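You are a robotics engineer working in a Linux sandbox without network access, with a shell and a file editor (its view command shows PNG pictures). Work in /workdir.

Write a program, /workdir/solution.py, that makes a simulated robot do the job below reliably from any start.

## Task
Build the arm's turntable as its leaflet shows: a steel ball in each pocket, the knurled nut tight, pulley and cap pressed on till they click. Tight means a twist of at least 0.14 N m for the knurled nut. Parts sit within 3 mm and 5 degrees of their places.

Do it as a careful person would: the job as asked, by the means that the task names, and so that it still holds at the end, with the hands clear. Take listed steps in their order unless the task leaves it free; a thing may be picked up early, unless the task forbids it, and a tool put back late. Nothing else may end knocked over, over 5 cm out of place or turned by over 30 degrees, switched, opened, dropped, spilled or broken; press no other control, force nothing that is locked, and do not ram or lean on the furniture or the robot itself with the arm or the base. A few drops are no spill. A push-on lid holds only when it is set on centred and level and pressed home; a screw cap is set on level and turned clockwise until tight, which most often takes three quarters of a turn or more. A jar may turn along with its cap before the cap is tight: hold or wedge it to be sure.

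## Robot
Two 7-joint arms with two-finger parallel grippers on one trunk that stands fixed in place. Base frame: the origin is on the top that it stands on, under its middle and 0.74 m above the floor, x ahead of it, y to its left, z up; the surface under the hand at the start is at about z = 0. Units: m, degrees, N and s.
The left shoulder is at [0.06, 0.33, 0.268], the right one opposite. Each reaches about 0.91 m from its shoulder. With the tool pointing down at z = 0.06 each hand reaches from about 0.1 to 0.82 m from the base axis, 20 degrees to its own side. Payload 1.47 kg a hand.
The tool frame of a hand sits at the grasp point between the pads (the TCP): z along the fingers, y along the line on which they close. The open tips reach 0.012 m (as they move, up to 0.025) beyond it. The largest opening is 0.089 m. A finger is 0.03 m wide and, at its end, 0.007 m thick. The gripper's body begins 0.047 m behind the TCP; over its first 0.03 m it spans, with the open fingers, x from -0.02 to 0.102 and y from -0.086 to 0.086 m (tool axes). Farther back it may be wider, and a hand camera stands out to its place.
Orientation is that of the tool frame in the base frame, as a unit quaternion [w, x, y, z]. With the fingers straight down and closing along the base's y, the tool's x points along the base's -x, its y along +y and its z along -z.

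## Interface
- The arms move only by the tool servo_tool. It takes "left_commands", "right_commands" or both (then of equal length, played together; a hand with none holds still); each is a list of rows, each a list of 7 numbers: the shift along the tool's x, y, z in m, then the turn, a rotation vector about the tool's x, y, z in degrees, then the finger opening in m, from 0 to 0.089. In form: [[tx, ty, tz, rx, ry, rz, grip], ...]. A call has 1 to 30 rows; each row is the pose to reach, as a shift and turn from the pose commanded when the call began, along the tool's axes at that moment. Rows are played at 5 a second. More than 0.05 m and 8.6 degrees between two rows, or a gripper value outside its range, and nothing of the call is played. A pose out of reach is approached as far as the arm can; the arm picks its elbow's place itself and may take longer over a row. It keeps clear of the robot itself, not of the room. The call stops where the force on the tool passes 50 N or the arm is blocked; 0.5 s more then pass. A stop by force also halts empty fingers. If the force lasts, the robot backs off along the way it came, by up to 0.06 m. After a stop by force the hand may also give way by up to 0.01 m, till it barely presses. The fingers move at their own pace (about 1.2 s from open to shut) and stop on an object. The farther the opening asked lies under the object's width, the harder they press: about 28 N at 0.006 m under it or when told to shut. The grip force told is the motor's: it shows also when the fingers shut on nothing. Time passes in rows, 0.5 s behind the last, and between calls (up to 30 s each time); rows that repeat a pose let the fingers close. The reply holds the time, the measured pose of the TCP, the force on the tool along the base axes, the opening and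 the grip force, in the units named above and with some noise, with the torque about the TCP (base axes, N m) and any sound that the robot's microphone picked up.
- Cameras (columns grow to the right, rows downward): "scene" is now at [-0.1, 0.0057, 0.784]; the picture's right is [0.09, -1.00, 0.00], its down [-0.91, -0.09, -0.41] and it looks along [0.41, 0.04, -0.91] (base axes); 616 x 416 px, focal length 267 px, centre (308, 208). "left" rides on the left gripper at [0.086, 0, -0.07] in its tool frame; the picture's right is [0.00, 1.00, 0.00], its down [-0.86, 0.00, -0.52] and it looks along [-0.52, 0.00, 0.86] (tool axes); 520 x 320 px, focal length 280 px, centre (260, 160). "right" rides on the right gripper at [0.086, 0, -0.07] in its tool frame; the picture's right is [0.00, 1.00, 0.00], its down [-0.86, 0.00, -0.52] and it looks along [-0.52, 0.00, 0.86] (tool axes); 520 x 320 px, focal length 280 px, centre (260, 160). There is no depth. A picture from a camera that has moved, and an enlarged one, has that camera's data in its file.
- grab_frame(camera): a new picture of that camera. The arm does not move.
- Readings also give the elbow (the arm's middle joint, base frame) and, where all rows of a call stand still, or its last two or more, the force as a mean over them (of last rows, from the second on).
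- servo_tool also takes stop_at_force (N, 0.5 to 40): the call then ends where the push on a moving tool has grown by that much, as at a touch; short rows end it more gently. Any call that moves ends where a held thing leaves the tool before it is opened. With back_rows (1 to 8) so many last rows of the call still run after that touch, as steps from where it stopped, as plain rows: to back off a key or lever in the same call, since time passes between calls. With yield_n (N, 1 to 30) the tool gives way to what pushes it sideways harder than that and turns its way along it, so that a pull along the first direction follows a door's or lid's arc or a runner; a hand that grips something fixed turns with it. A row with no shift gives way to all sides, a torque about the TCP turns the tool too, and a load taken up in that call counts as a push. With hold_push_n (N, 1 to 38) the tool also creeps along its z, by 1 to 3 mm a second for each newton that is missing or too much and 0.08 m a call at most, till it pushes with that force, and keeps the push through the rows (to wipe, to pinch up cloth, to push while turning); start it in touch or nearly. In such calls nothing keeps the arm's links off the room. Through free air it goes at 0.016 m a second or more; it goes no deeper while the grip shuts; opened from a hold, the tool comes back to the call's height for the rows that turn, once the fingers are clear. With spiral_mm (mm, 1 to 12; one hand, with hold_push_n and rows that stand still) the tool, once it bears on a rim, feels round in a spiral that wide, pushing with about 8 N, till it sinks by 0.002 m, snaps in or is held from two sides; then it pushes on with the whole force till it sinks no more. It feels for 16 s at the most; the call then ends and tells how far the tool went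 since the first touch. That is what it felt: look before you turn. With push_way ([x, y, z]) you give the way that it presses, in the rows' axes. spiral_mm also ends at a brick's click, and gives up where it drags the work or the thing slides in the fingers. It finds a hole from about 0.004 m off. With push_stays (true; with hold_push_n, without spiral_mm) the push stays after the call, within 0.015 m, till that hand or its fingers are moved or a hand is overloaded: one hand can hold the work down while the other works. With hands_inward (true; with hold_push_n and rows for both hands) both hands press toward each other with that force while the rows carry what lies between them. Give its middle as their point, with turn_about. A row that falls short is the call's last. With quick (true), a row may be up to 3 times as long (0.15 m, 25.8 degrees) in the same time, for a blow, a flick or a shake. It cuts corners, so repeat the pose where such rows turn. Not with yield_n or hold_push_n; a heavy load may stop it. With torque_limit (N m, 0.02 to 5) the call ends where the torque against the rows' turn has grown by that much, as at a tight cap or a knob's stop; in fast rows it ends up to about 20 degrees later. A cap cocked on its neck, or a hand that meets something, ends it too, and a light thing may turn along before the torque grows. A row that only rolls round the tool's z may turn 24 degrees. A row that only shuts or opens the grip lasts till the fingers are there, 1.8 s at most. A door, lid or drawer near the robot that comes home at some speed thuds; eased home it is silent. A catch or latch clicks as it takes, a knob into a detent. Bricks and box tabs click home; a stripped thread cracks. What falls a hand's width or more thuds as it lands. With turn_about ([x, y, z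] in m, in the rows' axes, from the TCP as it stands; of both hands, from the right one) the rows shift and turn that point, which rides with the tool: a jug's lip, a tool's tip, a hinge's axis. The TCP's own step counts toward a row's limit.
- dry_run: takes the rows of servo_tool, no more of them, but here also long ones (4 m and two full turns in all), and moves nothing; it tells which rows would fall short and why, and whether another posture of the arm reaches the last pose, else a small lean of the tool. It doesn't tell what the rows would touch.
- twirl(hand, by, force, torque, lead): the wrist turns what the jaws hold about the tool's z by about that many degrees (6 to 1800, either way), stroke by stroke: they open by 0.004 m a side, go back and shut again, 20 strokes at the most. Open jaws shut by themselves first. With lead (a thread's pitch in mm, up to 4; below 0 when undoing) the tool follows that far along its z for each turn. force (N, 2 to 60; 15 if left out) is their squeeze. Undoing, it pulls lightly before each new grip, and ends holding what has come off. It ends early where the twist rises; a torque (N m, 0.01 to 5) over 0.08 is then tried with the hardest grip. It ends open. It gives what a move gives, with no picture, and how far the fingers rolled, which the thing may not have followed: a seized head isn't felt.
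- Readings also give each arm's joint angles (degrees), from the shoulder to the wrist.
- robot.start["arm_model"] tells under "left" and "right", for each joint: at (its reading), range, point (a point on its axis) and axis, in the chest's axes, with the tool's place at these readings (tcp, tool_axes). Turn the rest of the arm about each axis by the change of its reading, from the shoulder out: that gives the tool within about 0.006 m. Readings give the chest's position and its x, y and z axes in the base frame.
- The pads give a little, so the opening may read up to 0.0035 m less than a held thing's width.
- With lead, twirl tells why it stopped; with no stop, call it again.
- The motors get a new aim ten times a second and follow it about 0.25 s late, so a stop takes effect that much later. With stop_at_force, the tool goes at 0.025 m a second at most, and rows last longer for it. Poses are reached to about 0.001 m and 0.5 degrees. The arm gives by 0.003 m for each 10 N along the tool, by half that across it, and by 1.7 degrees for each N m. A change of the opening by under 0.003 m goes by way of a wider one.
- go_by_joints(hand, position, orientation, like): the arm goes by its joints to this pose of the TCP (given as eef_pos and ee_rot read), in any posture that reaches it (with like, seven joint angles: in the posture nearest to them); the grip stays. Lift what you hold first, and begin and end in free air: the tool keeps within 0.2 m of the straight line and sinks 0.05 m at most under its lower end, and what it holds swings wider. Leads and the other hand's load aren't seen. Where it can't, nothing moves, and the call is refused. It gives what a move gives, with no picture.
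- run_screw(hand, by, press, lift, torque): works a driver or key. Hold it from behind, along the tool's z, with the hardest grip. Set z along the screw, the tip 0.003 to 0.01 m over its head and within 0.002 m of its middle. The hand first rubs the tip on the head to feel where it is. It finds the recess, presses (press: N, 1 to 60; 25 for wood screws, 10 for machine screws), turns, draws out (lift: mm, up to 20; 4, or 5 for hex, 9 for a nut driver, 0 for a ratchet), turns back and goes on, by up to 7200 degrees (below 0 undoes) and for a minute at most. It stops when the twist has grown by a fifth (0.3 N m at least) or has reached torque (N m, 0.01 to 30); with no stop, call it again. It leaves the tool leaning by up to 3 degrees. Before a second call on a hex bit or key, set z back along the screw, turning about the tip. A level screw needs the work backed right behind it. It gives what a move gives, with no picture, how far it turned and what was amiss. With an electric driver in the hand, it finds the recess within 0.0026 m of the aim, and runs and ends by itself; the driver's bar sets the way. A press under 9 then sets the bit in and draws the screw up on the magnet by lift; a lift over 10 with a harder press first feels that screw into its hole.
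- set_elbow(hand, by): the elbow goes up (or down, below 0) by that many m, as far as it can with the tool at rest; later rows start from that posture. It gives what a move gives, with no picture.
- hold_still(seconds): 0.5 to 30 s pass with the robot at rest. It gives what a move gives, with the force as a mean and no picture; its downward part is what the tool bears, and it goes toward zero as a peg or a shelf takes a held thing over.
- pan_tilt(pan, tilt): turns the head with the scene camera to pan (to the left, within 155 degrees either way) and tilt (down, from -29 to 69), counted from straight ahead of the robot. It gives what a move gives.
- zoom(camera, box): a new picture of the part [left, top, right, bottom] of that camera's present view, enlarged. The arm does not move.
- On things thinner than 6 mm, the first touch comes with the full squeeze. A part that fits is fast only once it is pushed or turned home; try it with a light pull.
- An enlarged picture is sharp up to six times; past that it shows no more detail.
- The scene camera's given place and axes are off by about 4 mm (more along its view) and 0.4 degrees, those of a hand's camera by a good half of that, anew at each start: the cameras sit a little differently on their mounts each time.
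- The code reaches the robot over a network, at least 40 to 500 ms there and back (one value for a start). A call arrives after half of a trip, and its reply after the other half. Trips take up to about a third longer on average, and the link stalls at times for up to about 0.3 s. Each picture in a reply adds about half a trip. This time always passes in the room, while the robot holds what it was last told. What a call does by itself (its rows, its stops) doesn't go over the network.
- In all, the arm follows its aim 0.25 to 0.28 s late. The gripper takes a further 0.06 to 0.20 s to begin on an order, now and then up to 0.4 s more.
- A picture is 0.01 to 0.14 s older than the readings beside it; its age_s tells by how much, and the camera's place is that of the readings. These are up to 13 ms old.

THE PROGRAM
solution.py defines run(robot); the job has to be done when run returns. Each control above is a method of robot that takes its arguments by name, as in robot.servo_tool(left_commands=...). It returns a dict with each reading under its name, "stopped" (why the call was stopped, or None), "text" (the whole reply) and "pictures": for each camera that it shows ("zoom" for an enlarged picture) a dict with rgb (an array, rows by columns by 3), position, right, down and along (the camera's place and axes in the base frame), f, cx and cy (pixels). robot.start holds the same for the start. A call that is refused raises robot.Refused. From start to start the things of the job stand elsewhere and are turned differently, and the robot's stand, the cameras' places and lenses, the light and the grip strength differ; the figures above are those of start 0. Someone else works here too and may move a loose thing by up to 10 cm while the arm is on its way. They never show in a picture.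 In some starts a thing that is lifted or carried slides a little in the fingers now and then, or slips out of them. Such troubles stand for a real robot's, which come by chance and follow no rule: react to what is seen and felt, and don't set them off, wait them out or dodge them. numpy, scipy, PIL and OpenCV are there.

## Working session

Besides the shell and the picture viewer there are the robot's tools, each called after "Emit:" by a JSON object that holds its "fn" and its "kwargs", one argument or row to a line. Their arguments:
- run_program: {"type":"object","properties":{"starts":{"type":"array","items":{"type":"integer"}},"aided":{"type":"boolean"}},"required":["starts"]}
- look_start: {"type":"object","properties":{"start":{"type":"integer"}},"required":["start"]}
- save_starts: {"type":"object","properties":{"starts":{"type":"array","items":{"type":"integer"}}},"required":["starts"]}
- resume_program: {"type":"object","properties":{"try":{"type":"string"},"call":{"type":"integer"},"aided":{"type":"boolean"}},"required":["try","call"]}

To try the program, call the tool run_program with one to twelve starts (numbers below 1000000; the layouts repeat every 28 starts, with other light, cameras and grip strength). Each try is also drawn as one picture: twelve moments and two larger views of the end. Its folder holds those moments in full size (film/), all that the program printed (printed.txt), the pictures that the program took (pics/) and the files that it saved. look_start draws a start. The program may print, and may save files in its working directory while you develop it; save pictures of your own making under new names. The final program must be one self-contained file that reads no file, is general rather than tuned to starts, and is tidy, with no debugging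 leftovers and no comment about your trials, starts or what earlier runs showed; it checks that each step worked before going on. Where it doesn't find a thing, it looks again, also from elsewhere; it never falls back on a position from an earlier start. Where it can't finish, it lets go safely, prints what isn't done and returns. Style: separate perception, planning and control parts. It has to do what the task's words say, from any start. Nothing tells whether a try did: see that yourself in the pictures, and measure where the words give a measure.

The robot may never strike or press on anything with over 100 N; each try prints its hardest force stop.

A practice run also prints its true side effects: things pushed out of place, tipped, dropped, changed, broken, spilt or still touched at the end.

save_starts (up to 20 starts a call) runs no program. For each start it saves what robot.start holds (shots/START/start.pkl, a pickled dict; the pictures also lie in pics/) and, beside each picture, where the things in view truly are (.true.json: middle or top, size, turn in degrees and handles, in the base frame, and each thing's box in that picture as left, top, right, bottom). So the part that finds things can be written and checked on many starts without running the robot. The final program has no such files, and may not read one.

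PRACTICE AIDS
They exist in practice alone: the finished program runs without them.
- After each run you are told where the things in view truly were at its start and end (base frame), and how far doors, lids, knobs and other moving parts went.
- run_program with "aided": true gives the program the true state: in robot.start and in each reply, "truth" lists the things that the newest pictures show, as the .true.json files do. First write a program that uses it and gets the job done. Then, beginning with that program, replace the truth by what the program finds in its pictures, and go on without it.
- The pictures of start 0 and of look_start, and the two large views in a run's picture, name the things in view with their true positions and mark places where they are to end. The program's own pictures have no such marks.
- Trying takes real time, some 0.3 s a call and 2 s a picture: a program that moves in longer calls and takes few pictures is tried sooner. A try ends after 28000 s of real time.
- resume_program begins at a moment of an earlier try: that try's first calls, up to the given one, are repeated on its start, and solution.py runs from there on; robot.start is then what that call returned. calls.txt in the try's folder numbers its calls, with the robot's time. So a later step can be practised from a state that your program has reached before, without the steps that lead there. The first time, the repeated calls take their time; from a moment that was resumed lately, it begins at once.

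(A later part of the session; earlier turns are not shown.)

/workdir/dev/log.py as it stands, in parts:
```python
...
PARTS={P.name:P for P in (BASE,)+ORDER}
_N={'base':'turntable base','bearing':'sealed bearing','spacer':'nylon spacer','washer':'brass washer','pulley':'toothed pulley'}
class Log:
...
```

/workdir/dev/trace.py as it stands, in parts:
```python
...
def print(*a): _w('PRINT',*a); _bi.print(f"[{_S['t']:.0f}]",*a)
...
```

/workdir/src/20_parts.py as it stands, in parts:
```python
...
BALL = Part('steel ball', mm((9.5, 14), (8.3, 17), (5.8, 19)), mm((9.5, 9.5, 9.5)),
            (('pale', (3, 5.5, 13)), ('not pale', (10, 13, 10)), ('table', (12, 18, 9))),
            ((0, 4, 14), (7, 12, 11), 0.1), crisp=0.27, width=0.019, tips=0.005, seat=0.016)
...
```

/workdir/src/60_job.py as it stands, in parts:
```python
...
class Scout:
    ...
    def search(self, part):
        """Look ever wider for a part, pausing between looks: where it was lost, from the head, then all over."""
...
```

```bash
cd /workdir; sed -n 290,560p src/60_job.py
```

```text
            raise Mishap('the fingers met something on the way down' if met else 'the fingers did not close on it')
        grip = choice.grip.seen_at(thing.foot, arm.pose)
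        arm.holding = replace(grip, middle=grip.middle * [1, 0, 1])
        self.bench.things.remove(thing)
        self.bench.taken.append(thing)
        if part is not BALL:
            arm.holding = self.inspect_grip(arm) or arm.holding
        return choice.yaw

    def inspect_grip(self, arm):
        """The grip as the hand's camera shows it, or None if the part does not show as it should."""
        part, held = arm.holding.part, arm.holding.held(arm.pose)
        view = arm.look(held.place(part.height / 2 * UP), part.radius + 0.006)
        pose, support = fit(view, part, arm.holding.held(arm.pose), 0.005)
        return arm.holding.seen_at(pose.position, arm.pose) if support > part.crisp else None

    def check_hold(self, arm):
        if not arm.grips(arm.holding.part):
            raise Mishap('it slipped out of the fingers')

    def lift(self, arm):
        """Lift the held part clear of the other parts; tells whether it came freely."""
        foot = arm.holding.held(arm.pose).position
        near = apart(foot, self.bench.turntable) < arm.holding.part.radius + BASE.radius and foot[2] > 0.01
        rise = (self.bench.top() + 0.015 + 0.3 * arm.holding.part.radius if near else 0.035) - foot[2]
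        return rise < 0.002 or not arm.feel_to(arm.way_up(rise), 12, step=0.004)

    def release(self, arm, rise):
        arm.set_fingers(arm.holding.part.width + 0.007)
        arm.holding = None
        arm.move(arm.pose.raised(rise), step=0.02)

    def plan_setting_down(self, arm):
        """A free spot for the held part, if possible one with room for an upright grip, and the pose for it."""
        part, offers = arm.holding.part, []
        for spot in self.bench.free_spots(self.head.look(self.bench.turntable, 0.4), part, arm.pose.position):
            choice = self.plan_placing(arm, arm.holding, spot)
            if choice and choice.crowding < (1.1 if part is WASHER else 0.6):
                grasps = [self.plan_grasp(other, Thing(part, spot)) for other in self.arms]
                offers.append((min((grasp.cost for grasp in grasps if grasp), default=np.inf), spot, choice))
                if offers[-1][0] < 1.5:
                    break
        if not offers:
            raise Stuck(f'there is no room to set the {part.name} down')
        return min(offers, key=lambda offer: offer[0])[1:]

    def set_down(self, arm):
        """Put the held part on the table, to be gripped afresh."""
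        part = arm.holding.part
        spot, choice = self.plan_setting_down(arm)
        arm.carry([choice.pose.raised(0.03 + 0.4 * part.radius)], self.bench.obstacles())
        arm.feel_to(choice.pose.raised(-0.003), 3)
        self.check_hold(arm)
        self.bench.things.append(Thing(part, spot))
        self.release(arm, 0.05)

    def plan_pocket(self, arm):
        """The empty pocket that the held ball is best put in, and the pose for that."""
        offers = [(index, self.plan_placing(arm, arm.holding, self.bench.pocket(index) + BALL_RELEASE * UP))
                  for index in np.flatnonzero(~self.bench.filled)]
        offers = [(index, choice) for index, choice in offers if choice and choice.crowding < 1]
        if not offers:
            raise Mishap('the hand reaches no empty pocket')
        return min(offers, key=lambda offer: offer[1].cost)

    def fit_ball(self, arm):
        bench = self.bench
        for _ in range(3):
            index, choice = self.plan_pocket(arm)
            arm.carry([choice.pose.raised(0.05)], bench.obstacles())
            self.check_hold(arm)
            self.count_balls(self.follow_turntable(arm))
            goal = choice.grip.hand(bench.pocket(index) + BALL_RELEASE * UP, choice.yaw)
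            if not bench.filled[index] and norm(goal.position - choice.pose.position) < 0.008:
                break
        else:
            raise Mishap('no empty pocket was found')
        arm.move(goal.raised(0.02))
        if arm.feel_to(goal, 3) and norm(arm.pose.position - goal.position) > 0.003:
            raise Mishap('the hand met something over the pocket')
        self.check_hold(arm)
        self.release(arm, 0.085)
        bench.filled[index] = True

    def check_balls(self):
        """Look until every pocket has been seen to hold a ball."""
        seen = np.zeros(POCKETS, bool)
        for arm in self.circle_round(self.bench.seat(CAGE), -15):
            seen |= self.count_balls(self.follow_turntable(arm))
            if seen.all():
                break
        if not self.bench.filled.all():
            raise Mishap('a pocket is still empty')
        self.bench.mounted.append(BALL)

    def bring_over_spindle(self, arm):
        """Hold the part just over the spindle; tells the yaw of the hand."""
        bench, part = self.bench, arm.holding.part
        choice = self.plan_placing(arm, arm.holding, bench.seat(part))
        if choice is None or choice.crowding > 1:
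            raise Mishap('this hand cannot fit it')
        clear = (bench.top() + 0.014) * UP
        over = arm.holding.hand(bench.turntable + clear, choice.yaw)
        aside = 0.14 * over.axes[:, 1] * np.sign((arm.pose.position - over.position) @ over.axes[:, 1])
        lookouts = [over.shifted(shift) for shift in (aside, -aside, aside + 0.08 * UP, -aside + 0.08 * UP)]
        arm.carry(lookouts if part in (CAGE, PLATTER) else [over], bench.obstacles())
        self.check_hold(arm)
        self.follow_turntable(arm)
        arm.move(arm.holding.hand(bench.turntable + clear, choice.yaw), step=0.02)
        grip = self.inspect_grip(arm)
        if grip is None or norm(grip.middle - arm.holding.middle) > 0.0012:
            raise Mishap('it slid in the fingers')
        return choice.yaw

    def clicked(self):
        return any('snap' in arm.sounds for arm in self.arms)

    def lower(self, arm, yaw, height):
        """Lower the held part on the spindle towards a height, feeling for the way in if it catches."""
        part = arm.holding.part
        for catches in range(4):
            if catches:
                arm.push_down(8, spiral_mm=2)
            hand = arm.holding.hand(self.bench.turntable + (height - 0.002) * UP, yaw)
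            if arm.pose.position[2] - hand.position[2] > 0.001 and not self.clicked():
                arm.feel_to(hand, 6 if part in CLICKING else 4)
            self.check_hold(arm)
            if arm.holding.held(arm.pose).position[2] < height + part.slack or self.clicked():
                return
        raise Mishap('it does not go down on the spindle')

    def press_home(self, arm, part, yaw):
        """Press on a part's top with the fingertips till it clicks."""
        opening = CLICKING[part]
        touching = Pose(self.bench.seat(part) + (part.height + fingertip(opening)) * UP, hand_axes(yaw))
        arm.set_fingers(opening)
        arm.move(touching.raised(0.04), touching.raised(0.012), step=0.02)
        for force in (15, 25, 35):
            if not self.clicked():
                arm.feel_to(touching.raised(-0.015), force)
        arm.move(touching.raised(0.05), step=0.02)

    def screw_on(self, arm):
        """Turn the nut down the thread until the twist says that it is tight."""
        for _ in range(6):
            report = arm.twirl(by=720, lead=THREAD_PITCH_MM, torque=NUT_TORQUE)
            if 'nothing' in report:
                raise Mishap('the fingers lost it while turning')
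            if 'twist' in report and arm.holding.held(arm.pose).position[2] < NUT.seat + NUT.slack:
                return
        raise Mishap('it does not get tight')

    def sits_in_place(self, view, part):
        pose, support = fit(view, part, Pose(self.bench.seat(part)), 0.004)
        return support > part.crisp and apart(pose.position, self.bench.turntable) < 0.0025

    def seat_part(self, arm, yaw):
        """Bring the held part home on the spindle, let go, and see that it sits in its place."""
        bench, part = self.bench, arm.holding.part
        look = partial(arm.look, bench.seat(part) + part.height / 2 * UP, part.radius + 0.012)
        self.lower(arm, yaw, BASE.height - 0.002 if part is NUT else part.seat)
        if part is WASHER and not self.sits_in_place(look(), part):
            raise Mishap('it has tipped in the fingers')
        if part is NUT:
            self.screw_on(arm)
        self.release(arm, max(0.05, 0.125 - part.seat))
        bench.lost.append(Thing(part, bench.turntable, stray=True))
        if part in CLICKING and not self.clicked():
            self.press_home(arm, part, yaw)
            if not self.clicked():
                raise Mishap('it did not click')
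        view = look()
        if not self.sits_in_place(view, part):
            raise Mishap('it does not sit in its place')
        bench.mounted.append(part)
        if part is CAGE:
            self.count_balls(view)

    def fetch_and_fit(self, part):
        thing = self.find(part)
        if thing is None:
            self.check_balls()
        elif thing.stray:
            self.put_right(thing)
        else:
            arm = self.best_arm(thing)
            self.grasp(arm, thing)
            if not self.lift(arm):
                raise Mishap('it did not come up with the hand')
            if needs_fresh_grip(thing, arm.holding):
                self.set_down(arm)
            elif part is BALL:
                self.fit_ball(arm)
            else:
                self.seat_part(arm, self.bring_over_spindle(arm))

    def put_right(self, stray):
        """Deal with a part that has fallen on to the turntable: bring it home if it is on the spindle, else lay it down."""
        bench, part = self.bench, stray.part
        on_spindle = apart(stray.foot, bench.turntable) < 0.0005
        fast = part is not NUT and (part not in CLICKING or self.clicked())
        if on_spindle and fast and stray.foot[2] < part.seat + 0.001 and part is not CAGE:
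            bench.things.remove(stray)
            bench.mounted.append(part)
            return
        arm = self.best_arm(stray)
        yaw = self.grasp(arm, stray)
        if not on_spindle:
            raise Mishap('it has to be laid flat and gripped afresh')
        self.seat_part(arm, yaw)

    def clear_hands(self):
        """After a mishap: hands empty and clear, and whatever they held accounted for."""
        for arm in self.arms:
            if arm.parked:
                continue
            if arm.holding and arm.grips(arm.holding.part) and not self.clicked() and self.lift(arm):
                self.set_down(arm)
                continue
            if arm.holding:
                self.bench.lost.append(Thing(arm.holding.part, arm.pose.position, stray=True))
                arm.holding = None
            arm.set_fingers(arm.opening + 0.007)
            if arm.pose.position[2] < 0.15:
                arm.move(arm.pose.backed(0.05))

    def mount(self, part):
        """Fit all there is of a part, trying again after mishaps."""
        for arm in self.arms:
            arm.sounds = ''
        in_trouble = False
        for _ in range(4 * POCKETS if part is BALL else 14):
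            try:
                if in_trouble:
                    self.clear_hands()
                self.fetch_and_fit(part)
                in_trouble = False
            except Mishap as mishap:
                print(f'{part.name}: {mishap}')
                in_trouble = True
            if part in self.bench.mounted:
                return
        raise Stuck(f'the {part.name} could not be fitted')

    def withdraw(self):
        """Let go safely and take the hands away, as far as that can be done."""
        for step in (self.clear_hands, self.clear_hands, partial(self.make_way_for, None)):
            with suppress(Mishap, Stuck):
                step()


def run(robot):
    builder = Builder(robot)
    try:
        builder.get_bearings()
        for part in ORDER:
            builder.mount(part)
    except (Stuck, Mishap, robot.Refused) as trouble:
        missing = ', '.join(part.name for part in ORDER if part not in builder.bench.mounted)
        print(f'Not done: {missing} ({trouble}).')
    else:
        print('The turntable is built.')
    builder.withdraw()
```

```bash
cd /workdir; cat dev/build.sh dev/drop.py dev/trace.py dev/log.py dev/ed.py dev/tr.sh
```

```text
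#!/bin/sh
cd /workdir; cat src/*.py > solution.py
for f in "$@"; do cat dev/$f.py >> solution.py; done
python3 -m py_compile solution.py && wc -l solution.py


# ======== dev: inject drops on the way to the turntable to practise recovery
_D=dict(todo={},rng=None,bench=None)
_binit=Bench.__init__
SEED=0
CHANCE={'ball cage':0.15,'steel ball':0.4,'platter':0.15,'pulley':0.3,'bearing':0.3,'spacer':0.4,'washer':0.3,'knurled nut':0.5,'encoder cap':0.7}
def _bi2(s,m):
    _binit(s,m); _D['bench']=s; r=_D['rng']=np.random.default_rng(int(abs(m[0]*1e6+m[1]*1e7))+SEED)
    _D['todo']={k:r.random()<p for k,p in CHANCE.items()}; _w('PLAN',[k for k in CHANCE if _D['todo'][k]])
Bench.__init__=_bi2
_move=Arm.move
def _mv(s,*poses,step=0.035):
    b,rng=_D['bench'],_D['rng']
    if s.holding and _D['todo'].get(s.holding.part.name):
        P=s.holding.part; aims=s.rows(poses,step); d=np.array([apart(s.holding.held(a).position,b.turntable) for a in aims])
        if d[-1]<(0.07 if P is BALL else 0.01) and len(aims)>4 and d[0]>0.08 and (P is not BALL or rng.random()<0.3):
            want=rng.uniform(0,0.13); k=int(np.argmax(d<=max(want,d[-1]+1e-6)))
            _D['todo'][P.name]=False
            s.play(aims[:max(k-2,1)]); rest=(aims+aims[-1:]*6)[max(k-2,1):][:6]
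            s.grip_order=min(P.width+0.012,WIDEST); s.play(rest); s.look(b.turntable+0.04*UP,0.3)
            T=[t for t in _S['truth'] if t['name']==_NAMES.get(P.name,P.name)]
            _w('DROP',P.name,round(want*1000),[(_r(np.array(t['centre'])-b.turntable,n=0),t['tilt']) for t in T if P is not BALL or abs(apart(t['centre'],b.turntable)-0.052)>0.003 and apart(t['centre'],b.turntable)<0.2])
            raise Mishap('DROP')
    _move(s,*poses,step=step)
Arm.move=_mv


# ======== dev tracer (not part of the final program)
import pickle as _pk, time as _time, traceback as _tb, builtins as _bi, zlib as _zl
_LOG=open('trace.txt','w',buffering=1); _PICS=[]; _FITS=[]; _S=dict(t=0,n=0,truth=[],calls=0)
_NAMES={'base':'turntable base','bearing':'sealed bearing','spacer':'nylon spacer','washer':'brass washer','pulley':'toothed pulley'}
def _r(a,k=1000,n=1): return np.round(np.asarray(a,float)*k,n).tolist()
def _w(*a): _bi.print(f"[{_S['t']:.0f}s c{_S['calls']}]",*a,file=_LOG)
def print(*a): _w('PRINT',*a); _bi.print(f"[{_S['t']:.0f}]",*a)
def _truth(part,foot):
    T=[t for t in _S['truth'] if t['name']==_NAMES.get(part.name,part.name)]
    if not T: return ''
    t=min(T,key=lambda t:apart(t['centre'],foot))
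    return f"err{_r(foot-at_height(t['centre'],t['foot_top_z'][0]))} z{t['foot_top_z'][0]} tilt{t['tilt']}"
class _Robot:
    def __init__(s,r): s._r=r; s.start=r.start; s.Refused=r.Refused
    def __getattr__(s,name):
        def f(**kw):
            _S['calls']+=1
            try: r=getattr(s._r,name)(**kw)
            except s.Refused as e: _w('REFUSED',name,e,kw if name=='go_by_joints' else '',_S.get('q')); raise
            _S['t']=r.get('t',_S['t'])
            if r.get('pictures') and name in('zoom','grab_frame'):
                p=dict(list(r['pictures'].values())[0]); p['shape']=p['rgb'].shape; p['rgb']=cv2.imencode('.png',np.ascontiguousarray(p['rgb'],np.uint8))[1].tobytes()
                _S['truth']=r.get('truth',[]); _PICS.append(dict(cam=kw['camera'],pic=p,truth=_S['truth'],t=_S['t'])); _w('  pic',len(_PICS)-1,kw)
            elif name=='dry_run':
                if 'fall short' in r['text']: _w('  dry',r['text'][:260].replace('\n',' '))
            else:
                h=kw.get('hand') or ('left' if 'left_commands' in kw else 'right'); rows=kw.get(h+'_commands',[])
                w,x,y,z=r[h+'_ee_rot']; yp=yaw_and_pitch(Rotation.from_quat([x,y,z,w]).as_matrix())
                _S['q']={k:r[k+'_joint angles'] for k in('left','right')}
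                known=('t:','left_','right_','chest','head','left joints allow','right joints allow')
                extra=' '.join(l for l in r['text'].split('\n') if not l.startswith(known))
                _w(' ',name[:5],h[0],len(rows),{k:v for k,v in kw.items() if not k.endswith('commands') and k not in('position','orientation','like','hand','push_way')} or '',_r(r[h+'_eef_pos']),_r(yp,1,0),'F',r[h+'_ft_force'],'o',_r(r[h+'_opening']),r[h+'_gripper_force'],extra[:300])
            return r
        return f
_fit=fit
def fit(view,part,pose,reach):
    p,s=_fit(view,part,pose,reach)
    if _S.get('quiet'): return p,s
    _w('  fit',part.name,'at',_r(p.position),'shift',_r(pose.local(p.position))[:2],'support',round(s,2),_truth(part,p.position))
    _FITS.append(dict(pic=len(_PICS)-1,part=part.name,pose=(p.position,p.axes),guess=pose.position,reach=reach,view=(view.pose.position,view.pose.axes),support=s,wood=_S.get('wood'),clear=np.packbits(view.clear>0.5)))
    return p,s
def _quiet(name,show):
    g=globals()[name]
    def f(*a):
        _S['quiet']=1
        try: r=g(*a)
        finally: _S['quiet']=0
        show(r,*a); return r
    globals()[name]=f
def _mark(views,**k):
    for p,v in zip(_PICS[-len(views):],views): p.update(view=(v.pose.position,v.pose.axes),wood=_S.get('wood'),clear=np.packbits(v.clear>0.5),**k)
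_quiet('fit_at_any_distance',lambda r,v,P,p:(_w('  fit*',_r(r[0].position),round(r[1],2)),_mark([v])))
_quiet('height_on_spindle',lambda r,V,P,c:_w('  on spindle',r,_truth(P,c)))
_quiet('detect_at_any_height',lambda r,V,c,P:_w('  stray',[(_r(t.foot,n=0),round(t.score,2)) for t in r if P is not BALL or t.foot[2]>0.019][:4],_truth(P,r[0].foot if r else c)))
_look=Arm.look
def _lk(s,*a):
    v=_look(s,*a); _mark([v]); _PICS[-1]['wood']=s.wood; return v
Arm.look=_lk
_cm=colour_maps
def colour_maps(rgb,wood): _S['wood']=wood; return _cm(rgb,wood)
_detect=detect
def detect(view,centre,half,parts,**k):
    F=_detect(view,centre,half,parts,**k); _w('  detect',[(t.part.name.split()[-1],*_r(t.foot[:2],n=0),round(t.score,2)) for t in F])
    _PICS[-1].update(view=(view.pose.position,view.pose.axes),wood=_S.get('wood'),centre=centre,half=half,clear=np.packbits(view.clear>0.5)); return F
_cal=calibrate
def calibrate(v,f):
    e,foot,m=_cal(v,f); _w('  calibrate',_r(e.position),_r(np.degrees(to_rotvec(e.axes)),1,2),_r(foot),round(m,2),_truth(BASE,foot)); return e,foot,m
_tri=triangulate
def triangulate(p,s,g):
    f=_tri(p,s,g); _w('  triangulate',_r(f),_truth(p,f)); return f
def _wrap(cls,name,after=None):
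    g=getattr(cls,name)
    def f(s,*a,**k):
        if not after: _w(name,*[getattr(x,'side',None) or getattr(getattr(x,'part',x),'name','') for x in a])
        r=g(s,*a,**k)
        if after: _w('  '+name,after(s,r,*a))
        return r
    setattr(cls,name,f)
for _n in 'calibrate survey look_round look_for_stray grasp set_down fit_ball bring_over_spindle clear_hands put_right seat_part check_balls'.split():
    if hasattr(Builder,_n): _wrap(Builder,_n)
_wrap(Builder,'plan_grasp',lambda s,c,arm,t:(arm.side,_r(t.foot),c and (int(c.yaw),c.grip.pitch,_r(c.grip.middle),round(float(c.cost),2),round(float(c.crowding),2))))
_wrap(Builder,'inspect_grip',lambda s,g,arm:(g and _r(g.middle),'was',_r(arm.holding.middle)))
_wrap(Builder,'count_balls',lambda s,g,v:(round(float(np.degrees(s.bench.pockets[0])),1),''.join(('?' if not k else 'o' if f else '.') for f,k in zip(s.bench.filled,g))))
_run=run
def run(robot):
    t0=_time.time()
    try: _run(_Robot(robot))
    except Exception: _w(_tb.format_exc()); _bi.print(_tb.format_exc()[-700:])
    finally: import resource; _w('real',_time.time()-t0,'cpu',_time.process_time(),'MB',resource.getrusage(0).ru_maxrss/1e3); _pk.dump(dict(pics=_PICS,fits=_FITS),open('log.pkl','wb'))
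import sys; sys.path.insert(0,'dev')
from lib import *
from show import sheet
PARTS={P.name:P for P in (BASE,)+ORDER}
_N={'base':'turntable base','bearing':'sealed bearing','spacer':'nylon spacer','washer':'brass washer','pulley':'toothed pulley'}
class Log:
    def __init__(s,run):
        s.run=sorted(glob.glob(f'/workdir/runs/{run}*'),key=len)[0]; d=pickle.load(open(s.run+'/log.pkl','rb')); s.pics,s.fits=d['pics'],d['fits']
    def pic(s,i):
        p=dict(s.pics[i]['pic']); p['rgb']=cv2.imdecode(np.frombuffer(p['rgb'],np.uint8),1); return p
    def view(s,i):
        f=next((f for f in s.fits if f['pic']==i),None) or s.pics[i]
        p=s.pic(i); v=View(p,f['wood'] if f.get('wood') is not None else commonest_chroma(p['rgb']))
        if 'view' in f: v.pose=Pose(*f['view']); v.clear=np.unpackbits(f['clear'])[:v.clear.size].reshape(v.clear.shape).astype(np.float32)
        return v
    def truth(s,i,part,near):
        T=[t for t in s.pics[i]['truth'] if t['name']==_N.get(part.name,part.name)]
        if not T: return None
        t=min(T,key=lambda t:apart(t['centre'],near)); return at_height(t['centre'],t['foot_top_z'][0])
    def draw(s,i,k=2):
        v=s.view(i); im=(v.rgb*(0.75+0.25*v.clear[...,None])).astype(np.uint8); im=cv2.resize(im,None,fx=k,fy=k,interpolation=cv2.INTER_CUBIC)
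        for f in s.fits:
            if f['pic']==i:
                for p in (Outline(v,PARTS[f['part']],Pose(*f['pose']),0.002).pixels[::2]+0.5)*k-0.5: cv2.circle(im,(int(p[0]*16),int(p[1]*16)),28,(0,255,0),-1,cv2.LINE_AA,4)
        return im
if __name__=='__main__':
    items=[]
    cols=int(sys.argv[1])
    for a in sys.argv[2:]:
        if ':' in a: L=Log(a[:-1]); continue
        items.append((a,L.draw(int(a))))
    sheet(items,'m.png',cols=cols,w=min(780,1500//cols))
def sub(path,a,b,n=1):
    s=open(path).read(); assert s.count(a)>=1,(path,a); assert n!=1 or s.count(a)==1,(path,a,s.count(a)); open(path,'w').write(s.replace(a,b))
def between(path,a,b,new):
    s=open(path).read(); i=s.index(a); j=s.index(b,i) if b else len(s); open(path,'w').write(s[:i]+new+s[j:])
H,G,P,V,N,C,J=['/workdir/src/'+f for f in ('00_head.py','10_geometry.py','20_parts.py','30_perception.py','40_planning.py','50_control.py','60_job.py')]
#!/bin/sh
# tr.sh run from to : trace between sim times
awk -v a=$2 -v b=$3 '{t=substr($1,2)+0; if(t>=a&&t<=b) print}' $(ls -d /workdir/runs/$1* | head -1)/trace.txt | grep -v '\] park' | sed 's/stopped in row \([0-9]*\) ([a-z]* hand): the force on the tool changed by as much as w.*/TOUCH row \1/; s/, /,/g; s/\.0\b//g' | cut -c1-${4:-190}
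```

```bash
cd /workdir; cp -r src /tmp/src_025; cp -r src dev/src_025; cat dev/lib.py dev/show.py; python3 - <<'E'
import sys; sys.path.insert(0,'dev')
from log import *
L=Log('025_start12')
for i in (128,129,130,131,132,133):
    print(i,L.pics[i]['cam'],L.pics[i]['pic']['shape'],round(L.pics[i]['pic']['f']),[t for t in L.pics[i]['truth'] if t['name']=='encoder cap'])
E
grep -h -E 'DROP|look_for_stray' runs/025_*/trace.txt | wc -l; nproc; free -m; df -h /workdir | tail -1
```

```text
import glob,pickle,time,sys
exec('\n'.join(open(f).read() for f in sorted(glob.glob('/workdir/src/*.py'))))
np.set_printoptions(precision=2,suppress=True,linewidth=170)
import pickle,sys,cv2,numpy as np
def sheet(items,out,cols=4,w=390):
    ims=[]
    for tag,im in items:
        im=cv2.resize(np.ascontiguousarray(im[...,::-1]).astype(np.uint8),(w,int(w*im.shape[0]/im.shape[1])),interpolation=cv2.INTER_AREA)
        cv2.putText(im,str(tag),(3,13),0,0.45,(0,255,255),1);ims.append(im)
    h=max(i.shape[0] for i in ims);rows=(len(ims)+cols-1)//cols
    S=np.zeros((rows*h,cols*w,3),np.uint8)
    for k,i in enumerate(ims): S[k//cols*h:k//cols*h+i.shape[0],k%cols*w:k%cols*w+w]=i
    cv2.imwrite(out,S)
128 right (320, 520, 3) 280 []
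129 right (320, 520, 3) 324 []
130 right (320, 520, 3) 592 []
131 right (320, 520, 3) 1182 []
132 right (320, 520, 3) 324 []
133 scene (416, 616, 3) 916 []
86
2
               total        used        free      shared  buff/cache   available
Mem:            3987         391        3088          13         745        3595
Swap:              0           0           0
/dev/vda        252G  3.7G   78G   5% /
```

```bash
cd /workdir; for r in runs/02[2-4]*; do grep -H -E 'left the tool|slid in|slipped' $r/trace.txt | grep -v PRINT | sed 's/runs\///; s/\/trace.txt//' | cut -c1-230; grep -H -E 'PRINT.*(slid in|slipped|left the)' $r/trace.txt | sed 's/runs\///; s/\/trace.txt//' | cut -c1-150; done
```

```text
022_start10:[517s c289]   servo r 13  [306.7, -405.5, 136.0] [-57.0, -21.0] F [0.1, 0.6, -0.6] o 25.3 0.1 stopped in row 12 (right hand): the held thing left the tool; the commanded pose is now the measured one
022_start10:[517s c289] PRINT bearing: the right hand did not get there (stopped in row 12 (right hand): the held thing left the tool; the commanded p
024_start1:[654s c342]   servo r 9 {'stop_at_force': 12} [320.4, -218.7, 37.6] [-180.0, 30.0] F [0.1, 0.0, -0.9] o 17.3 0.0 stopped in row 3 (right hand): the held thing left the tool; the commanded pose is now the measured one
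024_start11:[102s c50]   servo r 18  [236.1, -240.3, 70.4] [-144.0, 21.0] F [-0.4, -0.6, 1.0] o 37.3 0.1 stopped in row 9 (right hand): the held thing left the tool; the commanded pose is now the measured one
024_start11:[102s c50] PRINT ball cage: the right hand did not get there (stopped in row 9 (right hand): the held thing left the tool; the commanded p
024_start2:[890s c372] PRINT bearing: it slid in the fingers
024_start5:[690s c328]   servo r 18  [228.0, -12.2, 135.5] [-135.0, 30.0] F [0.4, -0.6, 0.3] o 18.3 0.1 stopped in row 18 (right hand): the held thing left the tool; the commanded pose is now the measured one
024_start5:[690s c328] PRINT washer: the right hand did not get there (stopped in row 18 (right hand): the held thing left the tool; the commanded pos
024_start9:[623s c355] PRINT knurled nut: it slid in the fingers
```

```bash
cd /workdir; for r in runs/025*; do grep -H -E 'left the tool' $r/trace.txt | grep -v PRINT | sed 's/runs\///; s/\/trace.txt//' | cut -c1-150; grep -H -E 'PRINT.*(slid in|slipped)' $r/trace.txt | sed 's/runs\///; s/\/trace.txt//' | cut -c1-150; done
echo; echo "grips by pitch (non-ball / ball)"; python3 - <<'E'
import glob,re,collections
C=collections.Counter()
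for r in sorted(glob.glob('runs/02[2-5]*/trace.txt')):
    part=None
    for l in open(r):
        m=re.search(r'\] grasp (\w+) (.*)',l)
        if m: part=m.group(2)
        m=re.search(r'servo \w 1  \[.*\] \[(-?[\d.]+), (-?[\d.]+)\] F .* o ([\d.]+) ([\d.]+)',l)
        if m and part and float(m.group(4))>10:
            C[part,abs(float(m.group(2)))>5]+=1; part=None
for k in sorted(C): print(k,C[k])
E
python3 - <<'E'
import sys; sys.path.insert(0,'/workdir/dev')
from log import *
L=Log('025_start12')
print(L.pics[128]['truth'][:2])
for i,p in enumerate(L.pics):
    T=[t for t in p['truth'] if t['name']=='encoder cap']
    if T and i>=128: print(i,p['cam'],round(p['pic']['f']),T[0]['centre'],T[0]['tilt'],T[0].get('turn'),end=' | ')
E
```

```text
025_start0:[640s c277] PRINT platter: it slid in the fingers
025_start12:[611s c305] PRINT platter: it slid in the fingers
025_start32:[163s c90] PRINT ball cage: it slid in the fingers

grips by pitch (non-ball / ball)
('ball cage', False) 14
('ball cage', True) 14
('bearing', False) 16
('bearing', True) 2
('encoder cap', False) 14
('encoder cap', True) 15
('knurled nut', False) 11
('knurled nut', True) 3
('platter', False) 13
('platter', True) 5
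('pulley', False) 17
('spacer', False) 14
('spacer', True) 3
('steel ball', False) 167
('steel ball', True) 58
('washer', False) 14
('washer', True) 9
[{'name': 'turntable base', 'centre': [0.32, -0.029, 0.046], 'size': [0.14, 0.14, 0.092], 'yaw': -95.0, 'tilt': 0, 'foot_top_z': [0.0, 0.092]}, {'name': 'ball cage', 'centre': [0.321, -0.029, 0.025], 'size': [0.132, 0.139, 0.017], 'yaw': 15.0, 'tilt': 0, 'foot_top_z': [0.016, 0.033]}]
```

```bash
cd /workdir; cat > dev/cases.py <<'E'
import sys,re,os; sys.path.insert(0,'/workdir/dev')
from log import *
from log import _N
def cases(pattern='025_*'):
    """(run, part, pic indices) for each look_for_stray"""
    out=[]
    for r in sorted(glob.glob(f'/workdir/runs/{pattern}/trace.txt')):
        run=r.split('/')[-2]; cur=None; last=None
        for l in open(r):
            m=re.search(r'\] look_for_stray (.*?) *$',l)
            if m: cur=(run,PARTS[m.group(1).strip()],[]); out.append(cur); continue
            if cur is None: continue
            m=re.search(r'\]   pic (\d+)',l)
            if m: cur[2].append(int(m.group(1)))
            if re.search(r'\] (look_round|survey|grasp|put_right|PRINT)|on spindle|  stray',l): cur=None
    return [c for c in out if c[1] is not BALL and len(c[2])>=2]
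if __name__=='__main__':
    L=None
    for run,P,idx in cases():
        if L is None or not L.run.endswith(run): L=Log(run)
        T=[t for i in idx for t in L.pics[i]['truth'] if t['name']==_N.get(P.name,P.name)]
        print(run[9:],P.name,idx,T and (T[0]['centre'],T[0]['tilt']))
E
python3 dev/cases.py
```

```text
0 encoder cap [117, 118, 119] ([0.49, 0.03, 0.007], 180)
0 encoder cap [145, 146, 147] ([0.687, 0.216, 0.01], 90)
0 encoder cap [162, 163, 164] ([0.687, 0.216, 0.01], 90)
12 encoder cap [161, 162, 163] []
12 encoder cap [182, 183, 184] []
12 encoder cap [203, 204, 205] []
12 encoder cap [224, 225, 226] []
12 encoder cap [245, 246, 247] []
12 encoder cap [277, 278, 279] []
12 encoder cap [298, 299, 300] []
12 encoder cap [319, 320, 321] []
12 encoder cap [340, 341, 342] []
12 encoder cap [361, 362, 363] []
13 pulley [93, 94, 95] []
3 pulley [78, 79, 80] ([0.324, -0.046, 0.014], 165)
3 pulley [111, 112, 113] ([0.324, -0.046, 0.014], 165)
3 pulley [142, 143, 144] ([0.324, -0.046, 0.014], 165)
3 pulley [174, 175, 176] ([0.324, -0.046, 0.014], 165)
3 pulley [205, 206, 207] ([0.324, -0.046, 0.014], 165)
3 pulley [223, 224, 225] ([0.324, -0.046, 0.014], 165)
3 pulley [256, 257, 258] ([0.324, -0.046, 0.014], 165)
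3 pulley [288, 289, 290] ([0.324, -0.046, 0.014], 165)
3 pulley [320, 321, 322] ([0.324, -0.046, 0.014], 165)
32 spacer [109, 110, 111] ([0.226, -0.03, 0.049], 0)
32 washer [129, 130, 131] ([0.229, -0.014, 0.045], 0)
32 washer [146, 147, 148] ([0.229, -0.014, 0.045], 0)
32 knurled nut [167, 168, 169] ([0.256, -0.041, 0.011], 149)
32 knurled nut [184, 185, 186] ([0.256, -0.041, 0.011], 149)
32 knurled nut [201, 202, 203] ([0.256, -0.041, 0.011], 149)
32 knurled nut [218, 219, 220] ([0.256, -0.041, 0.011], 149)
35 ball cage [26, 27, 28] ([0.31, 0.106, 0.023], 13)
35 ball cage [63, 64, 65] ([0.31, 0.106, 0.023], 13)
39 knurled nut [145, 146, 147] ([0.311, -0.59, 0.021], 90)
39 knurled nut [163, 164, 165] ([0.311, -0.59, 0.021], 90)
39 knurled nut [180, 181, 182] ([0.311, -0.59, 0.021], 90)
39 knurled nut [211, 212, 213] ([0.311, -0.59, 0.021], 90)
39 knurled nut [228, 229, 230] ([0.311, -0.59, 0.021], 90)
39 knurled nut [245, 246, 247] ([0.311, -0.59, 0.021], 90)
6 spacer [123, 124, 125] ([0.103, -0.112, 0.01], 90)
6 spacer [142, 143, 144] ([0.103, -0.112, 0.01], 90)
6 spacer [159, 160, 161] ([0.103, -0.112, 0.01], 90)
6 spacer [176, 177, 178] ([0.103, -0.112, 0.01], 90)
8 ball cage [29, 30, 31] ([0.302, -0.015, 0.036], 26)
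8 ball cage [46, 47, 48] ([0.302, -0.015, 0.036], 26)
8 ball cage [63, 64, 65] ([0.302, -0.015, 0.036], 26)
8 ball cage [80, 81, 82] ([0.302, -0.015, 0.036], 26)
```

```bash
cd /workdir; python3 dev/log.py 3 025_start0: 117 118 119 025_start3: 78 79 80 025_start32: 167 168 169 025_start6: 123 124 125 025_start8: 29 30 31
```

```text
(no output)
```

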